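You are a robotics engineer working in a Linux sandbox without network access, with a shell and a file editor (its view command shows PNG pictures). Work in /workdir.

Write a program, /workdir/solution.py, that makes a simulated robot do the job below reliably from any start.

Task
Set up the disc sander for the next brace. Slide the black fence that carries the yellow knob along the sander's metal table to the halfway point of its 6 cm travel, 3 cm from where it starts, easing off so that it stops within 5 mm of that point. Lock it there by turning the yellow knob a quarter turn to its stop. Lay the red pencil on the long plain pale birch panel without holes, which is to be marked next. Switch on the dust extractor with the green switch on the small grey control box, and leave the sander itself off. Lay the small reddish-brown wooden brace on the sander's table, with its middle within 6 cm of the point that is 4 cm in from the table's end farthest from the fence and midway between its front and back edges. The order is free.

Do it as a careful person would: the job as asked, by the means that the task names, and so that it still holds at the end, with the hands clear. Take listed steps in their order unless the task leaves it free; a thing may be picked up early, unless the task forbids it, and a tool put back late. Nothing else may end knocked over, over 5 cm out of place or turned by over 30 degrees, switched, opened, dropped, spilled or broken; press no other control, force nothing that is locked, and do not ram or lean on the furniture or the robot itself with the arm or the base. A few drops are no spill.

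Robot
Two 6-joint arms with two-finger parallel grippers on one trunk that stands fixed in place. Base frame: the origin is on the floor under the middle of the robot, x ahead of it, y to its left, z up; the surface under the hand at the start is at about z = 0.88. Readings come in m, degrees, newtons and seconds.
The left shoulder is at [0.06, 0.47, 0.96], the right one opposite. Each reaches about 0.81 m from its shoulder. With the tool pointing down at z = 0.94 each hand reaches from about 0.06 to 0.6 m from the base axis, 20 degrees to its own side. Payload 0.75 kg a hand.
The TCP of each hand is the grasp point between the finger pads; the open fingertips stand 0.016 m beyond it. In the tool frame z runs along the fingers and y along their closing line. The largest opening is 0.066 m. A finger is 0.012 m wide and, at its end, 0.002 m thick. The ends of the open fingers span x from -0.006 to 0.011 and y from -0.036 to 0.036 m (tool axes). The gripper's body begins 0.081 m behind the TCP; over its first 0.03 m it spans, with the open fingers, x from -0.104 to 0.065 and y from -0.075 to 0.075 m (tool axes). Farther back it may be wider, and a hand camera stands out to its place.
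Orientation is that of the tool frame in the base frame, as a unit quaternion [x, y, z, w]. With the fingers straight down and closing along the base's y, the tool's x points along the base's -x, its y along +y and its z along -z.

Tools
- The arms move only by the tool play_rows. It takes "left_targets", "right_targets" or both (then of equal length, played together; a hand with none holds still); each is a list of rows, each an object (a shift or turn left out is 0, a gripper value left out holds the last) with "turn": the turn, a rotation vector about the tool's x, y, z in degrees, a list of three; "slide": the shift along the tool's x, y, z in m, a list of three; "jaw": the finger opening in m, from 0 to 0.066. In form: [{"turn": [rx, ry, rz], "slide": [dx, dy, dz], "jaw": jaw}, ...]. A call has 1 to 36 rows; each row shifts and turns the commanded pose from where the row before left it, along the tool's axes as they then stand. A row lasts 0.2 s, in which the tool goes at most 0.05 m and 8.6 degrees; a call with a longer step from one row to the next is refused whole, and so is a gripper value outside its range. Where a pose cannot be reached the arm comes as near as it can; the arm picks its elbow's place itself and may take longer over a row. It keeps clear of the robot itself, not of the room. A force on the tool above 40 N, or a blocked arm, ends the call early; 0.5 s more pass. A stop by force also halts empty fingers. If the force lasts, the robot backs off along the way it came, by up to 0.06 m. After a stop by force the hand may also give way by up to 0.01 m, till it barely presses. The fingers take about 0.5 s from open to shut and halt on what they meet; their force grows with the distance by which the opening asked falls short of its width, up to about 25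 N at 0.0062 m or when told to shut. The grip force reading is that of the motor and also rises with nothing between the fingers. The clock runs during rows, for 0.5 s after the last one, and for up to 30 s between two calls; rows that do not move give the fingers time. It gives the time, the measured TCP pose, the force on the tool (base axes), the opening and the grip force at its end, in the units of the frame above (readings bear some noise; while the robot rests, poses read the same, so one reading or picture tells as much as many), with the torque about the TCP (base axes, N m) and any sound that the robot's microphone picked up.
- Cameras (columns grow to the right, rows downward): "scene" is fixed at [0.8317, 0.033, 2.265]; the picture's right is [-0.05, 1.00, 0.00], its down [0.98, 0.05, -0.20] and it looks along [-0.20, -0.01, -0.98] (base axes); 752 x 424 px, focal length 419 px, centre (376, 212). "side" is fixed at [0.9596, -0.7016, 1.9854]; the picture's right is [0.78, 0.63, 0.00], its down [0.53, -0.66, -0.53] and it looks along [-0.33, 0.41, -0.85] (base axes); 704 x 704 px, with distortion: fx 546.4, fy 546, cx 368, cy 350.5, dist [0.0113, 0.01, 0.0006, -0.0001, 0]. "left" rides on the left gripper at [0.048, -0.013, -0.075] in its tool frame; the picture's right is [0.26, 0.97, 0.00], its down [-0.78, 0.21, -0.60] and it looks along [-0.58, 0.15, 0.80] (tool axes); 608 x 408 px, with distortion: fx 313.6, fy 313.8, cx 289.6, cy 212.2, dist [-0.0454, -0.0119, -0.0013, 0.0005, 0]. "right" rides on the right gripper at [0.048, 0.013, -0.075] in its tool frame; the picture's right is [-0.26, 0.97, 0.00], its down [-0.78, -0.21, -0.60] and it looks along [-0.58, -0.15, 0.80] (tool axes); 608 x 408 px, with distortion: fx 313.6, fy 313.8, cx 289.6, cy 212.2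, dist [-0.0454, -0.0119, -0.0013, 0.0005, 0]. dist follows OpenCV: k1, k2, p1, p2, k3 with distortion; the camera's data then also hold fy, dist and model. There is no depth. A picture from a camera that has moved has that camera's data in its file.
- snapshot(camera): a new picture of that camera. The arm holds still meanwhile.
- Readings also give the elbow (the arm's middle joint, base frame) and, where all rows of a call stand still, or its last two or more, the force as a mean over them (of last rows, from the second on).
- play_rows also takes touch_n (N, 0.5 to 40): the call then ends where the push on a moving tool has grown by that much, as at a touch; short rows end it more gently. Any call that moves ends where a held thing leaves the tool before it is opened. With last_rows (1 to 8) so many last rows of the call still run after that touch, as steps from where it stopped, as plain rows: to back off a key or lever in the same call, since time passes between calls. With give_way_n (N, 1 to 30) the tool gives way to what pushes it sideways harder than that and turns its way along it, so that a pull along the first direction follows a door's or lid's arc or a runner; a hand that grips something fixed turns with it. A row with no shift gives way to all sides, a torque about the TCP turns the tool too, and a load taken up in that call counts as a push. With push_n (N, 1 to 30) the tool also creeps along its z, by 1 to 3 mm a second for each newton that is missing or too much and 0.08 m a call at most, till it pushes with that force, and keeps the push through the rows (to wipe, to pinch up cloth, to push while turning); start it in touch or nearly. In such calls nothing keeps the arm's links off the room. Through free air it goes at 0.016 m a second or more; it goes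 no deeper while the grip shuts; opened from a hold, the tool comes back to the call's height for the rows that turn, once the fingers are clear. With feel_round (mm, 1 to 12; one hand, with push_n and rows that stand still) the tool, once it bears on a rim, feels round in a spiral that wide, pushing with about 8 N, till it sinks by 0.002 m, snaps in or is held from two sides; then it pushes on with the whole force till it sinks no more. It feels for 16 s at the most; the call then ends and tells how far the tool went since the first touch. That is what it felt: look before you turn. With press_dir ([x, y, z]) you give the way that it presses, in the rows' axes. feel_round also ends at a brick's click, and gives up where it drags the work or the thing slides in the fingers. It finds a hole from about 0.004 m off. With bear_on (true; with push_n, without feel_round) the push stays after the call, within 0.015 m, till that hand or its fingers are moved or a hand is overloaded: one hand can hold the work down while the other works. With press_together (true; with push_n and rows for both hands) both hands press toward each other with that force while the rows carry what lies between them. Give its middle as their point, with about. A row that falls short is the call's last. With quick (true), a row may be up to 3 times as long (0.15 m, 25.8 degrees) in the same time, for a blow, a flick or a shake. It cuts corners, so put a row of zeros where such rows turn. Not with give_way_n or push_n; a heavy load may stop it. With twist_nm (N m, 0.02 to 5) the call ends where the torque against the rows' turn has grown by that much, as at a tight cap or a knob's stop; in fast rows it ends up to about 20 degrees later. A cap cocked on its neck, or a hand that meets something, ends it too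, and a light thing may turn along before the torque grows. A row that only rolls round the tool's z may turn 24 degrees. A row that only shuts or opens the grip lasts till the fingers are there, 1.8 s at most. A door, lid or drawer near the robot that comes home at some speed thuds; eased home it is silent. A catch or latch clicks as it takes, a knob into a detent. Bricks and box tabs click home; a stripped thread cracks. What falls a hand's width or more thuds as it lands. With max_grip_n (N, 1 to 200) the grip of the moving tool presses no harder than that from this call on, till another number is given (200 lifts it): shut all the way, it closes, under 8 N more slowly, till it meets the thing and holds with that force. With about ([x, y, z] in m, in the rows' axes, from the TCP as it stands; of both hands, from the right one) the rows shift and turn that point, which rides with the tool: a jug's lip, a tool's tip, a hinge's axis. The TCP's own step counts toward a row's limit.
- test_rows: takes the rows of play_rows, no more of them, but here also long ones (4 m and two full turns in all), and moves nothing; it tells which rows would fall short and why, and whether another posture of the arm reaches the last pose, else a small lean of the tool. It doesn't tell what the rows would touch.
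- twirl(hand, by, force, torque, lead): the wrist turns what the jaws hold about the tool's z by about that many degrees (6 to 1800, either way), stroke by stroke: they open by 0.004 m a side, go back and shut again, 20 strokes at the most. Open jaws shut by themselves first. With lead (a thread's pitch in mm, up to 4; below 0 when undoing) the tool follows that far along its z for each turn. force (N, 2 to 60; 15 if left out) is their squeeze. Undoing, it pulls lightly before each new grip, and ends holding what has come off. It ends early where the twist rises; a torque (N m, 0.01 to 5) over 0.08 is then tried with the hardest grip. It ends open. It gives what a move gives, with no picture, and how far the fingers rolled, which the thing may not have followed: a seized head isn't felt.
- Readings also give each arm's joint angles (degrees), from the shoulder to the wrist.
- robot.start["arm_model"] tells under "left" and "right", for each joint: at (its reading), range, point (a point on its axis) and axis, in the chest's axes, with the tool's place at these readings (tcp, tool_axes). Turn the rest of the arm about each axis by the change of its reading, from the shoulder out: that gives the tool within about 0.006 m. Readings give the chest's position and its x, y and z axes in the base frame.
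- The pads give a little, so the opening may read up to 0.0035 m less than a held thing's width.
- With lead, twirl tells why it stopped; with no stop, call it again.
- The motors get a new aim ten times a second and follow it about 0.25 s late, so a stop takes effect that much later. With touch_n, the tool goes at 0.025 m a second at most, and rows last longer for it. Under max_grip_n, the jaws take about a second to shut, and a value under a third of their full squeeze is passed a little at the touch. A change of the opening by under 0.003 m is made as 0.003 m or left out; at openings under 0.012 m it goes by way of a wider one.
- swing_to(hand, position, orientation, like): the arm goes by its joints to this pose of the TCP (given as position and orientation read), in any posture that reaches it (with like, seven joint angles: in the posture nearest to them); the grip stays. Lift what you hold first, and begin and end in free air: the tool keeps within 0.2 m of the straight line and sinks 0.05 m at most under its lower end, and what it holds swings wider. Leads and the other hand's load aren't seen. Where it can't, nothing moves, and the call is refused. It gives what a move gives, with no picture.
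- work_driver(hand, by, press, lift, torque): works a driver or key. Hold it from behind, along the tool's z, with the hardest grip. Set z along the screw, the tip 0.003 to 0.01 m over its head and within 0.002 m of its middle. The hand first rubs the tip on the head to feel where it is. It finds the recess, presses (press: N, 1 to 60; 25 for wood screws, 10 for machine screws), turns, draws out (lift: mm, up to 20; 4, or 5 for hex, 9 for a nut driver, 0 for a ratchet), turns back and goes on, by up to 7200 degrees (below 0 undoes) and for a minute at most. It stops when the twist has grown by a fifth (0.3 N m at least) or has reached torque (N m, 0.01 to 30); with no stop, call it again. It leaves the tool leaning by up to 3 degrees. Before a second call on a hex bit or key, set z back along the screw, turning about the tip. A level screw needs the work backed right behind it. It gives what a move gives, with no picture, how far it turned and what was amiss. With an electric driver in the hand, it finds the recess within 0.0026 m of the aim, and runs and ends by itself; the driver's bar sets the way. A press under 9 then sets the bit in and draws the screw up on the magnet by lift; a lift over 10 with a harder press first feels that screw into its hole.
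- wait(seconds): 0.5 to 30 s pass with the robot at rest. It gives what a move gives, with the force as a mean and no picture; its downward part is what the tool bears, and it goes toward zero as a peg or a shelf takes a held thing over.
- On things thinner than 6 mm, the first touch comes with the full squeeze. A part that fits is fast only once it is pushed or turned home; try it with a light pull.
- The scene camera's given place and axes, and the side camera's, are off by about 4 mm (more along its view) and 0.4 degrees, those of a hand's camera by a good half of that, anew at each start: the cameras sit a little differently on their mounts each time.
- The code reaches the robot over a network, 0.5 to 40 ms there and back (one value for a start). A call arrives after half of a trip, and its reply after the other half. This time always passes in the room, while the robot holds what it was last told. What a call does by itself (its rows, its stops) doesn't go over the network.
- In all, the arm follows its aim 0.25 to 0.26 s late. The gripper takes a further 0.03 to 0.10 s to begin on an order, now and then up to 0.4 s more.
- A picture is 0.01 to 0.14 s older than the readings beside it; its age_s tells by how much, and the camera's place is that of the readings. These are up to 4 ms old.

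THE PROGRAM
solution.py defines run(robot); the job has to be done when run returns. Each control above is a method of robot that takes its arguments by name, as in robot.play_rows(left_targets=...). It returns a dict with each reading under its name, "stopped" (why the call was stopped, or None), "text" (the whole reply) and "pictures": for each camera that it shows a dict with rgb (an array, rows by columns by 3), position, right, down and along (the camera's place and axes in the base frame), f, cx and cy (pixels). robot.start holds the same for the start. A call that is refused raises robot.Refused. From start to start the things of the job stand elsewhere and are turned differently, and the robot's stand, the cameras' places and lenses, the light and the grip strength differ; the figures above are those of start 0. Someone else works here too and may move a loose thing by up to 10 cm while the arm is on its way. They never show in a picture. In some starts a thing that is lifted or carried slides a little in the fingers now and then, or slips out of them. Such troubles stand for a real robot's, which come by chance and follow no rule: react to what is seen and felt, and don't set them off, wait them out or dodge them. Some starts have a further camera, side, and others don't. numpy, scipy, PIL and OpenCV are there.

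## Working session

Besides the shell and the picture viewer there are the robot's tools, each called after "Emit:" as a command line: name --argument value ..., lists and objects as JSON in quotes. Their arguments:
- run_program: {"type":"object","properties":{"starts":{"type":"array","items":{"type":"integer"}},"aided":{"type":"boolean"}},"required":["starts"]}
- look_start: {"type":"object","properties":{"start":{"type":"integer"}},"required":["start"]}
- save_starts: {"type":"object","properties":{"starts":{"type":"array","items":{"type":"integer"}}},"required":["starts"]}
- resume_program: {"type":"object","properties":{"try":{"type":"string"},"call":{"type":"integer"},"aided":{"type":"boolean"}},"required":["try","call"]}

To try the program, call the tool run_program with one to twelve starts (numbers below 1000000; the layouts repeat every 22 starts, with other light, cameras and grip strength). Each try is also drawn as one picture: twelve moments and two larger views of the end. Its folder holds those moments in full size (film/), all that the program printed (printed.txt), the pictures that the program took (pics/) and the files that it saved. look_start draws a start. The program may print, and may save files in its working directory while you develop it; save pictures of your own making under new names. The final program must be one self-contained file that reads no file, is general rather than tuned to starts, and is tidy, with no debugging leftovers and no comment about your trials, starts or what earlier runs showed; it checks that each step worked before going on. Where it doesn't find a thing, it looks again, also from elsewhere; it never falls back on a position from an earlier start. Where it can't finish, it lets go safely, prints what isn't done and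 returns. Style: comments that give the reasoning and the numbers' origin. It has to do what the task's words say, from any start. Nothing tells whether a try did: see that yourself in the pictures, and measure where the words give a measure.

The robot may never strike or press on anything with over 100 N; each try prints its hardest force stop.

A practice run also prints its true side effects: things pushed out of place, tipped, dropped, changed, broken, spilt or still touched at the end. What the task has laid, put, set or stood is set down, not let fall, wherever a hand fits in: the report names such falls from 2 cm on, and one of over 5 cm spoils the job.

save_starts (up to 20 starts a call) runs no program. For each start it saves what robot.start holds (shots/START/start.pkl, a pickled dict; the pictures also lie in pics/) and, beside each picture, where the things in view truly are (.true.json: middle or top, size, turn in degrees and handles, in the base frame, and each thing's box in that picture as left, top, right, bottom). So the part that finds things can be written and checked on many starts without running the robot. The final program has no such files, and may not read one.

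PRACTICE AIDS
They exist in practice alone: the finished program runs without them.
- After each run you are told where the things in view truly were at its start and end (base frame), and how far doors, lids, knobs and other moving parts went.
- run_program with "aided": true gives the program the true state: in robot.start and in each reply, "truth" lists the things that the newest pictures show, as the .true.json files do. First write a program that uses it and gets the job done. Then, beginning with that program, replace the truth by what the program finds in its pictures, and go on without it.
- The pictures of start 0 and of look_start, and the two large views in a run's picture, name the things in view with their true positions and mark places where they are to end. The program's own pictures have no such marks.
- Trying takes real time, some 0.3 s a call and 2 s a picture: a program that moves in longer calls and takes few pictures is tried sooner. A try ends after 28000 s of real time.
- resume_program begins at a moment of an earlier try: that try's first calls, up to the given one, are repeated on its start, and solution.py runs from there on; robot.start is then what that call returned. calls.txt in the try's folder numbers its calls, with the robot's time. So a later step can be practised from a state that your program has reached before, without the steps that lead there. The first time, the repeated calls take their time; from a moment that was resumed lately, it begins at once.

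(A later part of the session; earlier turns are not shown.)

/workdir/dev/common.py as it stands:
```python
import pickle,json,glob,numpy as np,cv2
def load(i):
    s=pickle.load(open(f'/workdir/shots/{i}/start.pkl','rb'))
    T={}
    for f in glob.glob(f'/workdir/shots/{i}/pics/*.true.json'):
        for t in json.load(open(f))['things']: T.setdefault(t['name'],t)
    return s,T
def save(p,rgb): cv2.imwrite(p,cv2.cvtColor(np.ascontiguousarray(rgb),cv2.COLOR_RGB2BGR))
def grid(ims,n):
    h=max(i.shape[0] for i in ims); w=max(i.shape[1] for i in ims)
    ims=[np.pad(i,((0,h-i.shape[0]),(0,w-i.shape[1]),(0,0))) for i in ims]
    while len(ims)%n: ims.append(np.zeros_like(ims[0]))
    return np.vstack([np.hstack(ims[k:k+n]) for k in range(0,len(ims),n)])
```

View /workdir/pics/a.png

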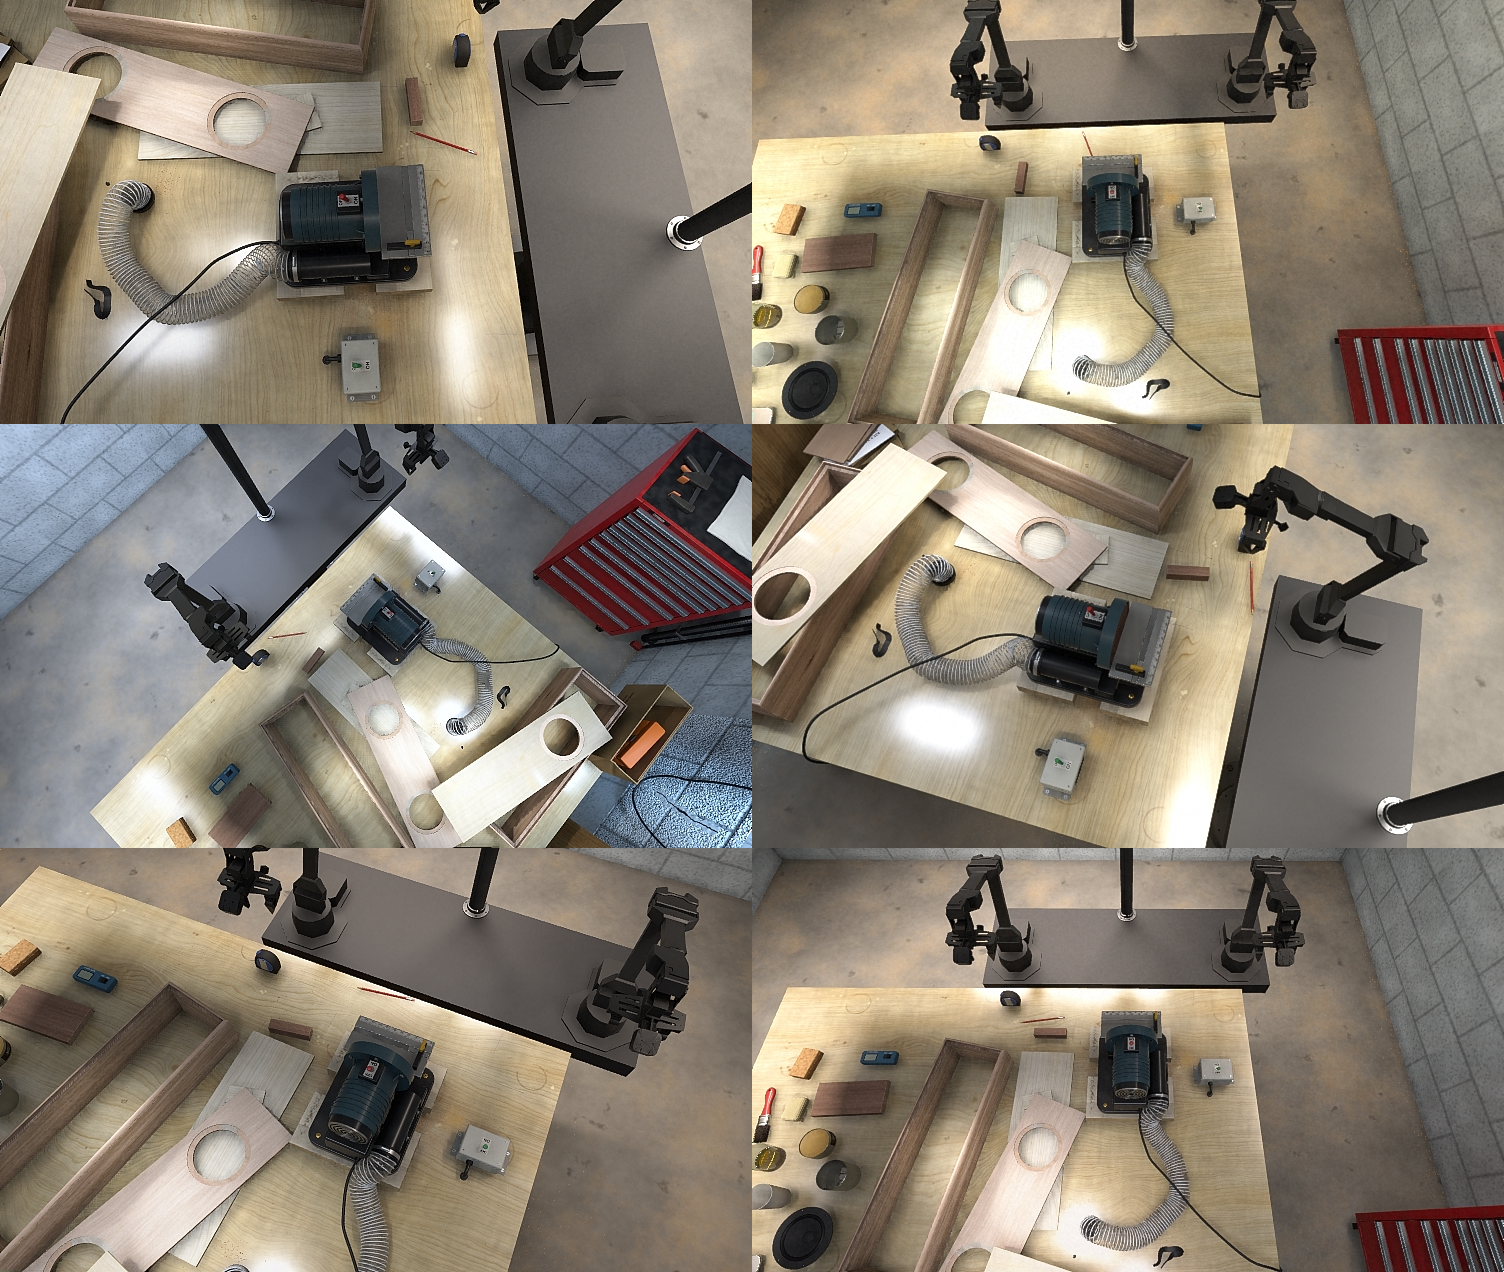

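```bash
cd /workdir; cat > dev/lib0.py <<'E'
import numpy as np, cv2, pickle
from scipy.spatial.transform import Rotation as Rot
def unit(v):
    v=np.asarray(v,float); return v/np.linalg.norm(v)
def tool_frame(heading,tilt,roll=0.0):
    return (Rot.from_euler('z',heading,degrees=True)*Rot.from_euler('y',180-tilt,degrees=True)*Rot.from_euler('z',roll,degrees=True)).as_matrix()
class Arm:
    def __init__(s,robot,name):
        s.r=robot; s.n=name; s.last=robot.start
        s.p=s.pos(); s.R=s.rot()
    def pos(s): return np.array(s.last[s.n+'_position'])
    def rot(s): return Rot.from_quat(s.last[s.n+'_orientation']).as_matrix()
    def go(s,p,R=None,jaw=None,step=0.04,astep=7.0,hold=0,**kw):
        R=s.R if R is None else R; p=np.asarray(p,float)
        rv=Rot.from_matrix(s.R.T@R).as_rotvec()
        n=max(1,int(np.ceil(max(np.linalg.norm(p-s.p)/step,np.degrees(np.linalg.norm(rv))/astep))))
        rows=[];Rk=s.R.copy();d=(p-s.p)/n
        for k in range(n):
            row={'slide':list(Rk.T@d),'turn':list(np.degrees(rv/n))}
            if jaw is not None: row['jaw']=jaw
            rows.append(row);Rk=Rk@Rot.from_rotvec(rv/n).as_matrix()
        rows+=[{'slide':[0,0,0]}]*hold
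        for k in range(0,len(rows),36):
            s.last=s.r.play_rows(**{s.n+'_targets':rows[k:k+36]},**kw)
        s.p=p;s.R=R
        s.show()
        return s.last
    def show(s):
        L=s.last
        print(s.n,'t',L['clock'],'cmd',s.p.round(4),'err',((s.pos()-s.p)*1000).round(1),'rot',np.degrees(Rot.from_matrix(s.rot()@s.R.T).as_rotvec()).round(1),'F',L[s.n+'_force'],'T',L[s.n+'_wrist_torque'],'gap',L[s.n+'_finger_gap'],'q',L[s.n+'_joint angles'],L['stopped'],list(L.get('pictures',{})))
E
cat dev/lib0.py > solution.py; cat >> solution.py <<'E'
def run(robot):
    L=Arm(robot,'left');R=Arm(robot,'right')
    print([k for k in dir(robot) if not k.startswith('_')])
    log=[]
    def snap(a):
        o=robot.snapshot(camera=a.n); log.append(o)
    L.go([0.40,0.35,1.2],tool_frame(-20,30))
    print(L.last['text'])
    L.go([0.40,0.35,1.2]);snap(L)
    print(log[-1]['text'],log[-1].keys())
    L.go([0.41,0.13,1.19],tool_frame(-45,45));snap(L)
    L.go([0.45,0.085,1.15],tool_frame(-45,45));snap(L)
    L.go([0.42,0.05,1.14],tool_frame(-10,65));snap(L)
    L.go([0.47,0.12,1.13],tool_frame(-80,65));snap(L)
    L.go([0.50,0.3,1.13],tool_frame(-20,30));snap(L)
    L.go([0.56,0.28,1.02],tool_frame(-20,30));snap(L)
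    L.go([0.58,0.275,1.0],tool_frame(0,45));snap(L)
    L.go([0.4,0.4,1.16],tool_frame(0,10));snap(L)
    R.go([0.40,-0.25,1.2],tool_frame(35,30));snap(R)
    R.go([0.45,-0.15,1.15],tool_frame(35,45));snap(R)
    R.go([0.35,-0.28,1.1],tool_frame(20,0));snap(R)
    R.go([0.40,-0.28,1.0],tool_frame(20,0));snap(R)
    R.go([0.52,-0.35,1.0],tool_frame(10,10));snap(R)
    pickle.dump(log,open('log.pkl','wb'))
E
```

```text
(no output)
```

Emit:
run_program --starts '[0]' --aided true

```text
start 0: the program ran to its end; ended at 25 s after 29 calls; force stops 0; side effects: fence lock was not taken as far as it goes; picture: runs/003_start0/film.png
truly, at the start (base frame, m): sander fence middle [0.496, 0.048, 1.072], slid to 0.0 (shut 0.0, open 0.06); fence lock middle [0.483, 0.049, 1.098], turned to 0.0 degrees (shut 0.0, open 90.0); pencil middle [0.369, -0.256, 0.884], turned -103.0 degrees; birch back panel middle [0.816, -0.345, 0.884], turned -1.0 degrees; extractor switch middle [0.607, 0.27, 0.957], turned to -22.0 degrees (shut -22.0, open 22.0); hardwood brace middle [0.45, -0.27, 0.895], turned -90.0 degrees; sander table top [0.493, -0.065, 1.062], turned -90.0 degrees; tape measure middle [0.3, -0.5, 0.913], turned -90.0 degrees
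truly, at the end (base frame, m): sander fence middle [0.496, 0.048, 1.072], slid to 0.0 (shut 0.0, open 0.06); fence lock middle [0.483, 0.049, 1.098], turned to 0.0 degrees (shut 0.0, open 90.0); pencil middle [0.369, -0.256, 0.884], turned -103.0 degrees; birch back panel middle [0.816, -0.345, 0.884], turned -1.0 degrees; extractor switch middle [0.607, 0.27, 0.957], turned to -22.0 degrees (shut -22.0, open 22.0); hardwood brace middle [0.45, -0.27, 0.895], turned -90.0 degrees; sander table top [0.493, -0.065, 1.062], turned -90.0 degrees; plywood offcut middle [0.702, -0.354, 0.893], turned -76.0 degrees; tape measure middle [0.3, -0.5, 0.913], turned -90.0 degrees; disc sander middle [0.604, -0.032, 1.017], turned -90.0 degrees; sander switch middle [0.61, -0.03, 1.159], turned to -22.0 degrees (shut -22.0, open 22.0)
truly, parts that move: sander fence slides from 0 (shut) to 60 (open) mm: 0 at the start, 0 to 0 on the way, 0 at the end; fence lock turns from 0 (shut) to 90 (open) degrees: 0 at the start, 0 to 0 on the way, 0 at the end; extractor switch turns from -22 (shut) to 22 (open) degrees: -22 at the start, -22 to -22 on the way, -22 at the end; sander switch turns from -22 (shut) to 22 (open) degrees: -22 at the start, -22 to -22 on the way, -22 at the end; sanding disc turns from 0 (shut) to 360 (open) degrees: -0 at the start, -0 to -0 on the way, -0 at the end
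.3, -9.9] T [0.07, 0.47, -0.04] gap 0.066 q [19.3, -15.0, 0.0, 83.9, 0.2, 81.6, -0.4] None []
taken dict_keys(['stopped', 'text', 'taken', 'truth', 'pictures'])
left t 4.2 cmd [0.41 0.13 1.19] err [-2.1  1.5 -4.1] rot [0.8 0.3 0.5] F [-10.0, 9.9, -9.2] T [0.32, 0.22, 0.08] gap 0.066 q [44.3, -1.1, 0.0, 77.9, -0.2, 59.0, -0.4] None []
left t 5.2 cmd [0.45  0.085 1.15 ] err [-2.1  1.8 -3.7] rot [ 1.1  0.4 -0.1] F [-11.2, 12.5, -7.9] T [0.3, 0.34, -0.01] gap 0.066 q [44.7, 9.9, 0.0, 71.5, -0.1, 54.7, -0.7] None []
left t 6.9 cmd [0.42 0.05 1.14] err [ 0.2  0.2 -4.9] rot [ 0.8  0.5 -0.4] F [-6.5, 15.9, -5.1] T [-0.17, 0.05, -0.28] gap 0.066 q [64.8, 13.8, 0.0, 79.1, -61.1, 57.2, 75.1] None []
left t 9.7 cmd [0.47 0.12 1.13] err [-1.8 -0.1 -2.2] rot [0.7 0.2 0.4] F [-15.6, 5.3, -4.3] T [0.06, -0.13, 0.28] gap 0.066 q [24.8, 10.8, 0.0, 84.7, 62.5, 56.0, -78.7] None []
left t 12.2 cmd [0.5  0.3  1.13] err [-1.7 -1.3 -2.5] rot [-0.1 -0.  -0.7] F [-14.7, 5.6, -10.2] T [-0.23, -0.27, -0.05] gap 0.066 q [21.5, 2.7, 0.0, 79.0, -0.5, 68.3, 0.8] None []
left t 13.6 cmd [0.56 0.28 1.02] err [-1.6 -0.4  3.8] rot [ 0.3  0.  -0.3] F [0.4, -0.9, 5.9] T [0.08, 0.37, 0.02] gap 0.066 q [21.2, 15.2, 0.0, 81.8, -0.8, 53.1, 1.1] None []
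left t 14.9 cmd [0.58  0.275 1.   ] err [0.3 0.4 4.4] rot [-0.3  0.1  0. ] F [2.4, -0.8, 5.9] T [0.13, 0.35, 0.21] gap 0.066 q [27.1, 15.8, 0.0, 91.0, -32.7, 36.2, 47.5] None []
left t 16.9 cmd [0.4  0.4  1.16] err [  5.7  -3.6 -11.6] rot [ 0.7  1.2 -0.2] F [1.0, -1.4, -8.1] T [0.05, -0.29, 0.05] gap 0.066 q [13.5, -4.6, 0.0, 78.7, -2.7, 97.5, 12.7] None []
right t 19.0 cmd [ 0.4  -0.25  1.2 ] err [-0.6 -1.9 -1.6] rot [-0.5  0.4 -0.3] F [-7.9, -5.1, -7.1] T [-0.3, 0.45, 0.01] gap 0.066 q [32.2, -6.4, 0.0, 75.3, 1.1, 81.9, -2.5] None []
right t 20.4 cmd [ 0.45 -0.15  1.15] err [ 0.1 -1.6  2.3] rot [-0.6 -0.  -0.2] F [2.0, 0.5, 6.6] T [-0.23, 0.33, 0.01] gap 0.066 q [41.1, 1.2, 0.0, 82.0, -6.0, 52.5, 7.8] None []
right t 22.3 cmd [ 0.35 -0.28  1.1 ] err [ 3.8  3.4 -6.2] rot [-0.8  0.2  0.1] F [12.2, 8.6, 4.9] T [0.14, -0.37, 0.07] gap 0.066 q [33.7, -0.7, 0.0, 84.4, -0.5, 97.0, 13.4] None []
right t 23.4 cmd [ 0.4  -0.28  1.  ] err [-1.3  0.4  4.2] rot [-0.3 -0.3 -0.2] F [0.9, 1.5, 5.8] T [-0.21, 0.29, -0.05] gap 0.066 q [29.6, 6.3, 0.0, 92.9, -0.4, 80.7, 9.8] None []
right t 24.8 cmd [ 0.52 -0.35  1.  ] err [-5.9  0.4  1.5] rot [-0.5  0.7  0.1] F [-14.3, -4.6, -2.7] T [-0.03, 0.47, -0.03] gap 0.066 q [15.3, 16.0, 0.0, 80.4, -1.2, 74.5, 5.3] None []
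```

```bash
cd /workdir; ls runs/003_start0 runs/003_start0/pics | head -70; head -40 runs/003_start0/printed.txt | cut -c1-300; cd dev; python3 -c "
from common import *
log=pickle.load(open('/workdir/runs/003_start0/log.pkl','rb'))
ims=[list(o['pictures'].values())[0]['rgb'] for o in log]
save('/workdir/pics/a.png',grid(ims[1:5],2))
save('/workdir/pics/b.png',grid(ims[5:9],2))
save('/workdir/pics/c.png',grid(ims[10:14],2))
"
```

```text
runs/003_start0:
calls.txt
film
film.png
log.pkl
pics
printed.txt
solution.py

runs/003_start0/pics:
000_left.json
000_left.png
000_right.json
000_right.png
000_scene.json
000_scene.png
000_side.json
000_side.png
003_left.json
003_left.png
005_left.json
005_left.png
008_left.json
008_left.png
010_left.json
010_left.png
012_left.json
012_left.png
015_left.json
015_left.png
017_left.json
017_left.png
019_left.json
019_left.png
021_left.json
021_left.png
024_right.json
024_right.png
026_right.json
026_right.png
028_right.json
028_right.png
030_right.json
030_right.png
033_right.json
033_right.png
['Refused', 'start']
left t 1.8 cmd [0.4  0.35 1.2 ] err [-3.   1.9 -1.1] rot [0.3 0.7 0.4] F [-8.5, 4.8, -10.3] T [0.0, 0.42, 0.01] gap 0.066 q [19.2, -15.1, 0.0, 84.0, 0.2, 81.8, -0.4] None []
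clock: 1.8
left_position: [0.397, 0.3519, 1.1989]
left_orientation: [0.165, 0.953, -0.043, 0.249]
left_force: [-8.5, 4.8, -10.3]
left_wrist_torque: [0.0, 0.42, 0.01]
left_finger_gap: 0.066
left_grip_force: 0.0
left_joint angles: [19.2, -15.1, 0.0, 84.0, 0.2, 81.8, -0.4]
left_elbow: [0.0409, 0.4771, 1.265]
right_position: [0.3009, -0.4697, 1.1582]
right_orientation: [0.001, 1.0, 0.001, -0.003]
right_force: [0.1, -0.4, -1.8]
right_wrist_torque: [0.0, -0.21, -0.03]
right_finger_gap: 0.066
right_grip_force: 0.1
right_joint angles: [0.0, -19.2, 0.0, 90.7, 0.1, 108.8, 0.1]
right_elbow: [0.0172, -0.47, 1.263]
left joints allow a turn about the tool's z of: [170.0, -170.0]
chest position: [0.0, 0.0, 0.96]
chest axes: [[1.0, 0.0, 0.0], [0.0, 1.0, 0.0], [0.0, 0.0, 1.0]]
left t 2.5 cmd [0.4  0.35 1.2 ] err [-2.3  0.9 -0.9] rot [0.2 0.4 0.3] F [-10.0, 4.3, -9.9] T [0.07, 0.47, -0.04] gap 0.066 q [19.3, -15.0, 0.0, 83.9, 0.2, 81.6, -0.4] None []
taken dict_keys(['stopped', 'text', 'taken', 'truth', 'pictures'])
left t 4.2 cmd [0.41 0.13 1.19] err [-2.1  1.5 -4.1] rot [0.8 0.3 0.5] F [-10.0, 9.9, -9.2] T [0.32, 0.22, 0.08] gap 0.066 q [44.3, -1.1, 0.0, 77.9, -0.2, 59.0, -0.4] None []
left t 5.2 cmd [0.45  0.085 1.15 ] err [-2.1  1.8 -3.7] rot [ 1.1  0.4 -0.1] F [-11.2, 12.5, -7.9] T [0.3, 0.34, -0.01] gap 0.066 q [44.7, 9.9, 0.0, 71.5, -0.1, 54.7, -0.7] None []
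left t 6.9 cmd [0.42 0.05 1.14] err [ 0.2  0.2 -4.9] rot [ 0.8  0.5 -0.4] F [-6.5, 15.9, -5.1] T [-0.17, 0.05, -0.28] gap 0.066 q [64.8, 13.8, 0.0, 79.1, -61.1, 57.2, 75.1] None []
left t 9.7 cmd [0.47 0.12 1.13] err [-1.8 -0.1 -2.2] rot [0.7 0.2 0.4] F [-15.6, 5.3, -4.3] T [0.06, -0.13, 0.28] gap 0.066 q [24.8, 10.8, 0.0, 84.7, 62.5, 56.0, -78.7] None []
left t 12.2 cmd [0.5  0.3  1.13] err [-1.7 -1.3 -2.5] rot [-0.1 -0.  -0.7] F [-14.7, 5.6, -10.2] T [-0.23, -0.27, -0.05] gap 0.066 q [21.5, 2.7, 0.0, 79.0, -0.5, 68.3, 0.8] None []
left t 13.6 cmd [0.56 0.28 1.02] err [-1.6 -0.4  3.8] rot [ 0.3  0.  -0.3] F [0.4, -0.9, 5.9] T [0.08, 0.37, 0.02] gap 0.066 q [21.2, 15.2, 0.0, 81.8, -0.8, 53.1, 1.1] None []
left t 14.9 cmd [0.58  0.275 1.   ] err [0.3 0.4 4.4] rot [-0.3  0.1  0. ] F [2.4, -0.8, 5.9] T [0.13, 0.35, 0.21] gap 0.066 q [27.1, 15.8, 0.0, 91.0, -32.7, 36.2, 47.5] None []
left t 16.9 cmd [0.4  0.4  1.16] err [  5.7  -3.6 -11.6] rot [ 0.7  1.2 -0.2] F [1.0, -1.4, -8.1] T [0.05, -0.29, 0.05] gap 0.066 q [13.5, -4.6, 0.0, 78.7, -2.7, 97.5, 12.7] None []
right t 19.0 cmd [ 0.4  -0.25  1.2 ] err [-0.6 -1.9 -1.6] rot [-0.5  0.4 -0.3] F [-7.9, -5.1, -7.1] T [-0.3, 0.45, 0.01] gap 0.066 q [32.2, -6.4, 0.0, 75.3, 1.1, 81.9, -2.5] None []
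right t 20.4 cmd [ 0.45 -0.15  1.15] err [ 0.1 -1.6  2.3] rot [-0.6 -0.  -0.2] F [2.0, 0.5, 6.6] T [-0.23, 0.33, 0.01] gap 0.066 q [41.1, 1.2, 0.0, 82.0, -6.0, 52.5, 7.8] None []
right t 22.3 cmd [ 0.35 -0.28  1.1 ] err [ 3.8  3.4 -6.2] rot [-0.8  0.2  0.1] F [12.2, 8.6, 4.9] T [0.14, -0.37, 0.07] gap 0.066 q [33.7, -0.7, 0.0, 84.4, -0.5, 97.0, 13.4] None []
right t 23.4 cmd [ 0.4  -0.28  1.  ] err [-1.3  0.4  4.2] rot [-0.3 -0.3 -0.2] F [0.9, 1.5, 5.8] T [-0.21, 0.29, -0.05] gap 0.066 q [29.6, 6.3, 0.0, 92.9, -0.4, 80.7, 9.8] None []
right t 24.8 cmd [ 0.52 -0.35  1.  ] err [-5.9  0.4  1.5] rot [-0.5  0.7  0.1] F [-14.3, -4.6, -2.7] T [-0.03, 0.47, -0.03] gap 0.066 q [15.3, 16.0, 0.0, 80.4, -1.2, 74.5, 5.3] None []
```

View /workdir/pics/a.png

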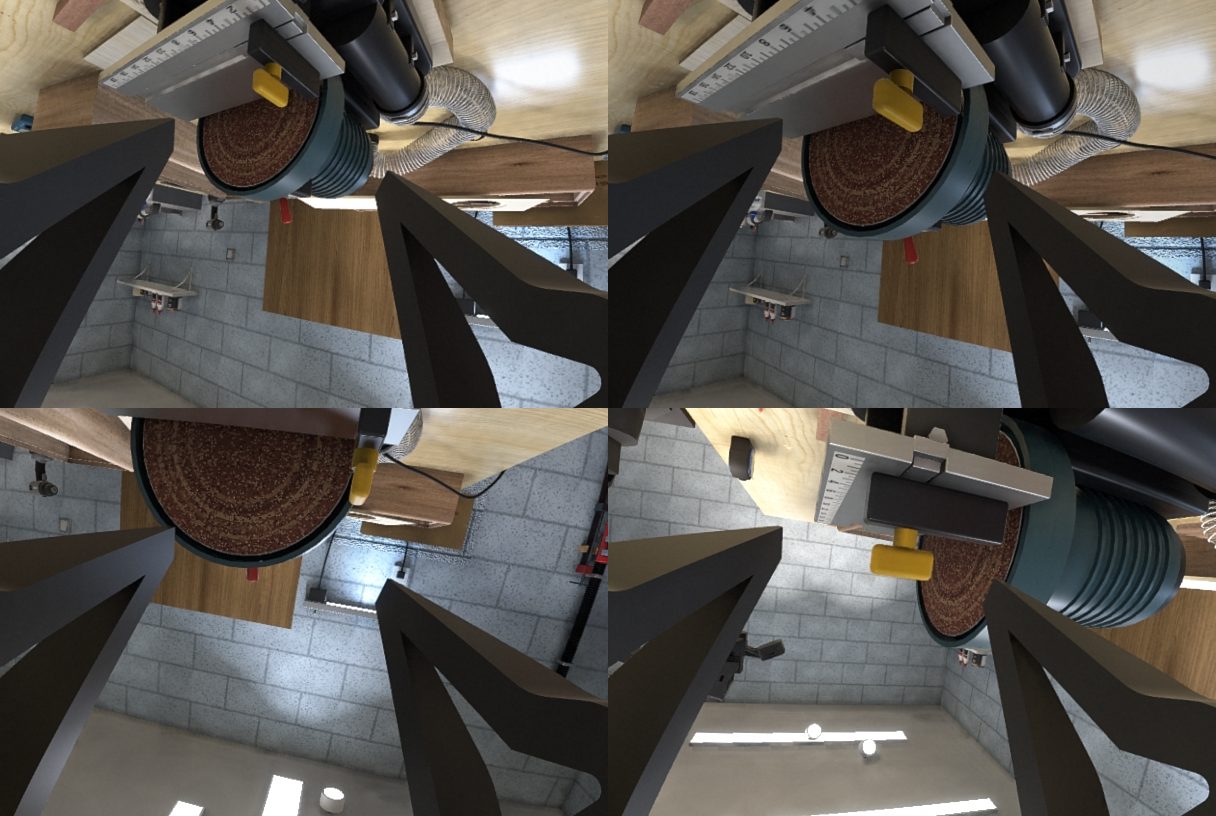

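View /workdir/pics/b.png

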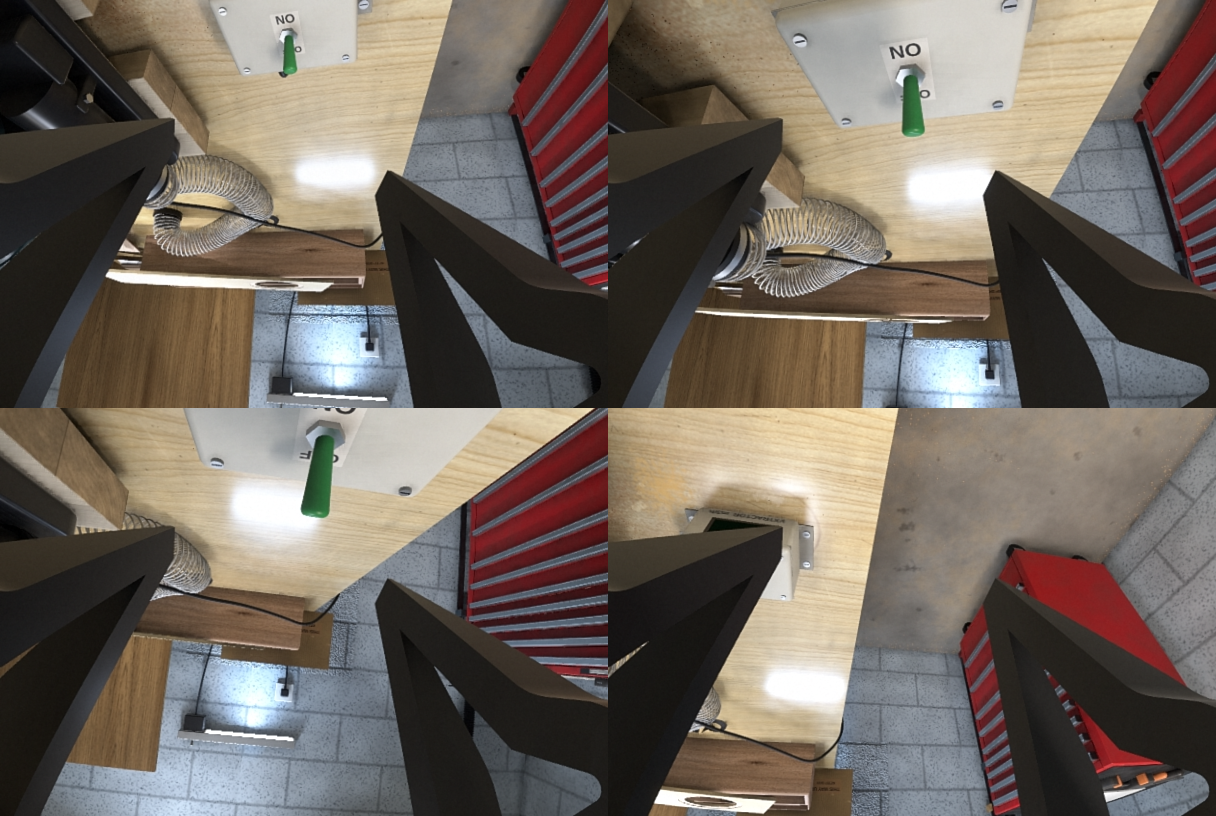

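View /workdir/pics/c.png

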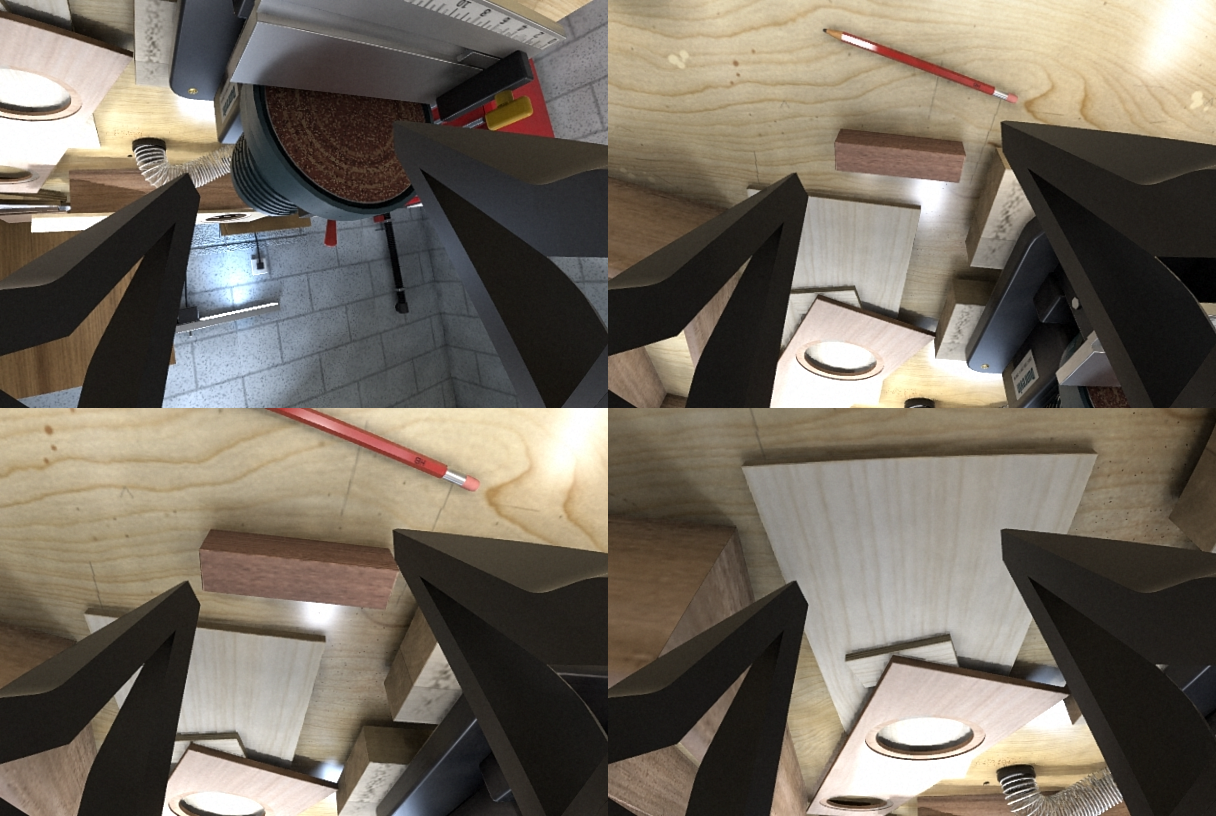

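```bash
cd /workdir; cat >> dev/lib0.py <<'E'
def fk(m,q):
    T=np.eye(4)
    for a,p,d in zip(m['axis'],m['point'],np.radians(np.array(q)-m['at'])):
        a=np.array(a,float)
        if np.linalg.norm(a)<.5: continue
        R=Rot.from_rotvec(unit(a)*d).as_matrix(); A=np.eye(4);A[:3,:3]=R;A[:3,3]=p-R@p;T=T@A
    B=np.eye(4);B[:3,:3]=np.array(m['tool_axes']).T;B[:3,3]=m['tcp']
    T=T@B;T[2,3]+=0.96
    return T
def wrist_reach(side,p,R):
    sh=np.array([0.06,0.47 if side=='left' else -0.47,0.96])
    return np.linalg.norm(np.array(p)-0.1997*R[:,2]-sh)
E
cd dev; python3 -c "
from lib0 import *
for ky in (0.069,0.019,-0.031,-0.081,-0.131):
  print('knob y',ky)
  for th in (45,55,65,75,85):
    print('  left tilt',th,[round(wrist_reach('left',[0.483,ky,1.102],tool_frame(h,th)),3) for h in (0,-15,-30,-45,-90,-100)])
  for th in (20,30,40,50):
    print('  right tilt',th,[round(wrist_reach('right',[0.483,ky,1.102],tool_frame(h,th)),3) for h in (90,75,45,0,-15,-45)])
"
cd ..; cat dev/lib0.py > solution.py; cat >> solution.py <<'E'
def run(robot):
    L=Arm(robot,'left');R=Arm(robot,'right')
    log=[]
    T={t['name']:t for t in robot.start['truth']} if isinstance(robot.start['truth'],list) else None
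    print(robot.start['truth'] if T is None else '')
    k=np.array(T['fence lock']['handles'][0])
    def snap(a):
        o=robot.snapshot(camera=a.n); o['read']=a.last; log.append(o)
        T={t['name']:t for t in o['truth']}
        print('   truth',[(n,T[n]['now']) for n in ('sander fence','fence lock') if n in T])
    R.go([0.36,-0.25,1.25],tool_frame(35,20))
    R.go(k+[-0.04,-0.16,0.11],tool_frame(50,35));snap(R)
    L.go([0.36,0.25,1.22],tool_frame(-20,40))
    F=tool_frame(0,65)
    L.go(k-0.10*F[:,2],F,jaw=0.04);snap(L)
    L.go(k-0.04*F[:,2],F);snap(L)
    L.go(k-0.02*F[:,2],F);snap(L);snap(R)
    L.go(k-0.004*F[:,2],F);snap(L);snap(R)
    L.go(L.p,jaw=0.0,hold=2);snap(L);snap(R)
    for i in range(3):
        L.go(L.p+[0,-0.01,0],step=0.003);snap(R)
    k=k+[0,-0.03,0]
    for h in range(-10,-111,-10):
        F=tool_frame(h,65)
        L.go(k-0.004*F[:,2],F,astep=3);snap(R)
        if 'sound' in L.last['text']: print(L.last['text'].split('\n')[-1])
    snap(L)
    L.go(L.p,jaw=0.04,hold=2);snap(R)
    L.go(k-0.08*F[:,2],F);snap(R);snap(L)
    pickle.dump(log,open('log.pkl','wb'))
E
```

```text
knob y 0.069
  left tilt 45 [np.float64(0.566), np.float64(0.543), np.float64(0.529), np.float64(0.525), np.float64(0.572), np.float64(0.591)]
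  left tilt 55 [np.float64(0.542), np.float64(0.514), np.float64(0.497), np.float64(0.492), np.float64(0.549), np.float64(0.572)]
  left tilt 65 [np.float64(0.52), np.float64(0.488), np.float64(0.468), np.float64(0.461), np.float64(0.528), np.float64(0.554)]
  left tilt 75 [np.float64(0.501), np.float64(0.466), np.float64(0.442), np.float64(0.436), np.float64(0.51), np.float64(0.539)]
  left tilt 85 [np.float64(0.486), np.float64(0.448), np.float64(0.423), np.float64(0.416), np.float64(0.495), np.float64(0.526)]
  right tilt 20 [np.float64(0.714), np.float64(0.705), np.float64(0.7), np.float64(0.725), np.float64(0.739), np.float64(0.771)]
  right tilt 30 [np.float64(0.686), np.float64(0.673), np.float64(0.665), np.float64(0.703), np.float64(0.724), np.float64(0.771)]
  right tilt 40 [np.float64(0.659), np.float64(0.641), np.float64(0.631), np.float64(0.681), np.float64(0.71), np.float64(0.771)]
  right tilt 50 [np.float64(0.633), np.float64(0.611), np.float64(0.598), np.float64(0.661), np.float64(0.695), np.float64(0.769)]
knob y 0.019
  left tilt 45 [np.float64(0.603), np.float64(0.578), np.float64(0.562), np.float64(0.555), np.float64(0.596), np.float64(0.615)]
  left tilt 55 [np.float64(0.58), np.float64(0.55), np.float64(0.53), np.float64(0.522), np.float64(0.572), np.float64(0.595)]
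  left tilt 65 [np.float64(0.56), np.float64(0.526), np.float64(0.502), np.float64(0.493), np.float64(0.551), np.float64(0.576)]
  left tilt 75 [np.float64(0.542), np.float64(0.504), np.float64(0.478), np.float64(0.468), np.float64(0.532), np.float64(0.56)]
  left tilt 85 [np.float64(0.528), np.float64(0.488), np.float64(0.46), np.float64(0.449), np.float64(0.518), np.float64(0.548)]
  right tilt 20 [np.float64(0.682), np.float64(0.672), np.float64(0.666), np.float64(0.688), np.float64(0.702), np.float64(0.733)]
  right tilt 30 [np.float64(0.655), np.float64(0.641), np.float64(0.631), np.float64(0.665), np.float64(0.686), np.float64(0.732)]
  right tilt 40 [np.float64(0.629), np.float64(0.61), np.float64(0.597), np.float64(0.643), np.float64(0.67), np.float64(0.73)]
  right tilt 50 [np.float64(0.604), np.float64(0.58), np.float64(0.563), np.float64(0.621), np.float64(0.654), np.float64(0.727)]
knob y -0.031
  left tilt 45 [np.float64(0.641), np.float64(0.615), np.float64(0.597), np.float64(0.588), np.float64(0.623), np.float64(0.641)]
  left tilt 55 [np.float64(0.62), np.float64(0.589), np.float64(0.566), np.float64(0.556), np.float64(0.599), np.float64(0.621)]
  left tilt 65 [np.float64(0.601), np.float64(0.565), np.float64(0.539), np.float64(0.527), np.float64(0.577), np.float64(0.602)]
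  left tilt 75 [np.float64(0.584), np.float64(0.545), np.float64(0.516), np.float64(0.503), np.float64(0.558), np.float64(0.585)]
  left tilt 85 [np.float64(0.572), np.float64(0.53), np.float64(0.499), np.float64(0.485), np.float64(0.544), np.float64(0.573)]
  right tilt 20 [np.float64(0.652), np.float64(0.642), np.float64(0.634), np.float64(0.654), np.float64(0.667), np.float64(0.698)]
  right tilt 30 [np.float64(0.627), np.float64(0.612), np.float64(0.599), np.float64(0.63), np.float64(0.65), np.float64(0.695)]
  right tilt 40 [np.float64(0.602), np.float64(0.582), np.float64(0.564), np.float64(0.605), np.float64(0.632), np.float64(0.691)]
  right tilt 50 [np.float64(0.578), np.float64(0.552), np.float64(0.531), np.float64(0.582), np.float64(0.615), np.float64(0.687)]
knob y -0.081
  left tilt 45 [np.float64(0.681), np.float64(0.653), np.float64(0.634), np.float64(0.623), np.float64(0.654), np.float64(0.671)]
  left tilt 55 [np.float64(0.661), np.float64(0.628), np.float64(0.604), np.float64(0.591), np.float64(0.628), np.float64(0.649)]
  left tilt 65 [np.float64(0.643), np.float64(0.606), np.float64(0.578), np.float64(0.563), np.float64(0.606), np.float64(0.63)]
  left tilt 75 [np.float64(0.628), np.float64(0.587), np.float64(0.556), np.float64(0.54), np.float64(0.587), np.float64(0.613)]
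  left tilt 85 [np.float64(0.616), np.float64(0.573), np.float64(0.541), np.float64(0.523), np.float64(0.573), np.float64(0.601)]
  right tilt 20 [np.float64(0.625), np.float64(0.614), np.float64(0.604), np.float64(0.621), np.float64(0.634), np.float64(0.664)]
  right tilt 30 [np.float64(0.601), np.float64(0.585), np.float64(0.57), np.float64(0.596), np.float64(0.615), np.float64(0.659)]
  right tilt 40 [np.float64(0.578), np.float64(0.556), np.float64(0.535), np.float64(0.57), np.float64(0.596), np.float64(0.654)]
  right tilt 50 [np.float64(0.555), np.float64(0.528), np.float64(0.501), np.float64(0.545), np.float64(0.577), np.float64(0.648)]
knob y -0.131
  left tilt 45 [np.float64(0.722), np.float64(0.694), np.float64(0.672), np.float64(0.66), np.float64(0.686), np.float64(0.703)]
  left tilt 55 [np.float64(0.703), np.float64(0.669), np.float64(0.644), np.float64(0.629), np.float64(0.66), np.float64(0.681)]
  left tilt 65 [np.float64(0.686), np.float64(0.648), np.float64(0.619), np.float64(0.602), np.float64(0.638), np.float64(0.661)]
  left tilt 75 [np.float64(0.672), np.float64(0.63), np.float64(0.598), np.float64(0.579), np.float64(0.619), np.float64(0.644)]
  left tilt 85 [np.float64(0.661), np.float64(0.617), np.float64(0.583), np.float64(0.563), np.float64(0.605), np.float64(0.632)]
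  right tilt 20 [np.float64(0.601), np.float64(0.589), np.float64(0.578), np.float64(0.591), np.float64(0.603), np.float64(0.632)]
  right tilt 30 [np.float64(0.579), np.float64(0.562), np.float64(0.544), np.float64(0.564), np.float64(0.582), np.float64(0.625)]
  right tilt 40 [np.float64(0.557), np.float64(0.534), np.float64(0.509), np.float64(0.537), np.float64(0.561), np.float64(0.618)]
  right tilt 50 [np.float64(0.535), np.float64(0.507), np.float64(0.475), np.float64(0.511), np.float64(0.541), np.float64(0.61)]
```

Emit:
run_program --starts '[0]' --aided true

```text
start 0: the program ran to its end; ended at 32 s after 51 calls; force stops 2, the hardest at 50 N; side effects: fence lock was not taken as far as it goes; picture: runs/004_start0/film.png
truly, at the start (base frame, m): sander fence middle [0.496, 0.048, 1.072], slid to 0.0 (shut 0.0, open 0.06); fence lock middle [0.483, 0.049, 1.098], turned to 0.0 degrees (shut 0.0, open 90.0); pencil middle [0.369, -0.256, 0.884], turned -103.0 degrees; birch back panel middle [0.816, -0.345, 0.884], turned -1.0 degrees; extractor switch middle [0.607, 0.27, 0.957], turned to -22.0 degrees (shut -22.0, open 22.0); hardwood brace middle [0.45, -0.27, 0.895], turned -90.0 degrees; sander table top [0.493, -0.065, 1.062], turned -90.0 degrees; tape measure middle [0.3, -0.5, 0.913], turned -90.0 degrees
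truly, at the end (base frame, m): sander fence middle [0.496, -0.012, 1.072], slid to 0.06 (shut 0.0, open 0.06); fence lock middle [0.482, -0.011, 1.098], turned to 44.1 degrees (shut 0.0, open 90.0); pencil middle [0.369, -0.256, 0.884], turned -103.0 degrees; birch back panel middle [0.816, -0.345, 0.884], turned -1.0 degrees; extractor switch middle [0.607, 0.27, 0.957], turned to -22.0 degrees (shut -22.0, open 22.0); hardwood brace middle [0.45, -0.27, 0.895], turned -90.0 degrees; sander table top [0.493, -0.065, 1.062], turned -90.0 degrees; sanding disc middle [0.551, -0.03, 1.07], turned to -0.0 degrees (shut 0.0, open 360.0); sander switch middle [0.61, -0.03, 1.159], turned to -22.0 degrees (shut -22.0, open 22.0); disc sander middle [0.604, -0.032, 1.017], turned -90.0 degrees
truly, parts that move: sander fence slides from 0 (shut) to 60 (open) mm: 0 at the start, 0 to 60 on the way, 60 at the end; fence lock turns from 0 (shut) to 90 (open) degrees: 0 at the start, 0 to 44.1 on the way, 44.1 at the end; extractor switch turns from -22 (shut) to 22 (open) degrees: -22 at the start, -22 to -22 on the way, -22 at the end; sander switch turns from -22 (shut) to 22 (open) degrees: -22 at the start, -22 to -22 on the way, -22 at the end; sanding disc turns from 0 (shut) to 360 (open) degrees: -0 at the start, -0 to -0 on the way, -0 at the end
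 [46.2, 17.8, 0.0, 83.3, 13.1, 16.8, -14.9] None []
   truth [('sander fence', 0.0), ('fence lock', 0.3)]
left t 23.4 cmd [0.4812 0.0221 1.1007] err [-11.6 -10.3 -17.9] rot [ 1.4  1.5 -1.5] F [-15.1, 3.7, -6.5] T [-0.23, -0.34, 0.54] gap 0.0 q [42.8, 17.8, 0.0, 82.5, 44.4, 24.4, -50.0] None []
   truth [('sander fence', -0.0), ('fence lock', 0.3)]
left t 24.8 cmd [0.4818 0.0224 1.1007] err [-14.6  -8.   -7.8] rot [ 1.   1.2 -1.3] F [-27.7, 13.1, -7.1] T [-0.16, -0.25, 0.83] gap 0.0 q [39.1, 19.4, 0.0, 78.6, 55.1, 36.1, -64.3] None []
   truth [('sander fence', 0.0021), ('fence lock', 1.0)]
left t 26.1 cmd [0.4824 0.0226 1.1007] err [-24.1 -15.7  -4.2] rot [ 0.6  1.6 -2.8] F [-35.1, 10.9, -6.2] T [-0.09, -0.21, 1.22] gap 0.0 q [37.0, 23.5, 0.0, 71.7, 60.0, 49.0, -71.8] None []
   truth [('sander fence', 0.0121), ('fence lock', 1.0)]
left t 27.6 cmd [0.483  0.0226 1.1007] err [-33.6 -25.2  -2.5] rot [ 0.3  2.3 -2.6] F [14.6, -10.8, 7.9] T [0.28, 0.02, -0.23] gap 0.0 q [36.1, 28.8, 0.0, 63.3, 61.8, 60.1, -74.4] stopped in row 4 (left hand): the force on the tool passed its limit at 40 N (the readings are from after the stop); the commanded pose is now the measured one []
   truth [('sander fence', 0.0314), ('fence lock', 20.7)]
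left t 29.1 cmd [0.4836 0.0226 1.1007] err [-36.6 -22.    6.3] rot [ 0.5  2.1 -1.8] F [-25.6, 14.9, -6.4] T [0.03, -0.22, 0.56] gap 0.0 q [34.4, 34.4, 0.0, 52.2, 62.2, 72.1, -74.9] None []
   truth [('sander fence', 0.0369), ('fence lock', 20.7)]
left t 30.4 cmd [0.4842 0.0224 1.1007] err [-42.4 -26.9   7.6] rot [ 0.1  2.  -3.1] F [-32.5, 17.2, -8.4] T [-0.03, -0.29, 0.62] gap 0.0 q [34.1, 45.8, 0.0, 31.9, 63.9, 86.0, -72.4] None []
   truth [('sander fence', 0.05), ('fence lock', 21.5)]
   truth [('sander fence', 0.0501), ('fence lock', 21.6)]
left t 31.2 cmd [0.4842 0.0224 1.1007] err [-51.6 -26.4   7.8] rot [ 2.4  2.8 -4.1] F [-12.2, 7.3, -3.4] T [0.33, 0.12, -0.35] gap 0.0155 q [34.7, 45.7, 0.0, 30.9, 62.5, 88.1, -70.2] stopped in row 1 (left hand): the force on the tool passed its limit at 50 N (the readings are from after the stop); the commanded pose is now the measured one []
   truth [('sander fence', 0.06), ('fence lock', 44.1)]
left t 32.3 cmd [0.5078 0.0871 1.1328] err [-41.2 -29.5  16.9] rot [ 0.2  2.  -3.2] F [-5.8, 2.4, 0.5] T [-0.06, -0.24, 0.31] gap 0.0143 q [27.1, 49.3, 0.0, 16.7, 66.4, 97.2, -64.7] None []
   truth [('sander fence', 0.06), ('fence lock', 44.1)]
   truth [('sander fence', 0.06), ('fence lock', 44.1)]
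```

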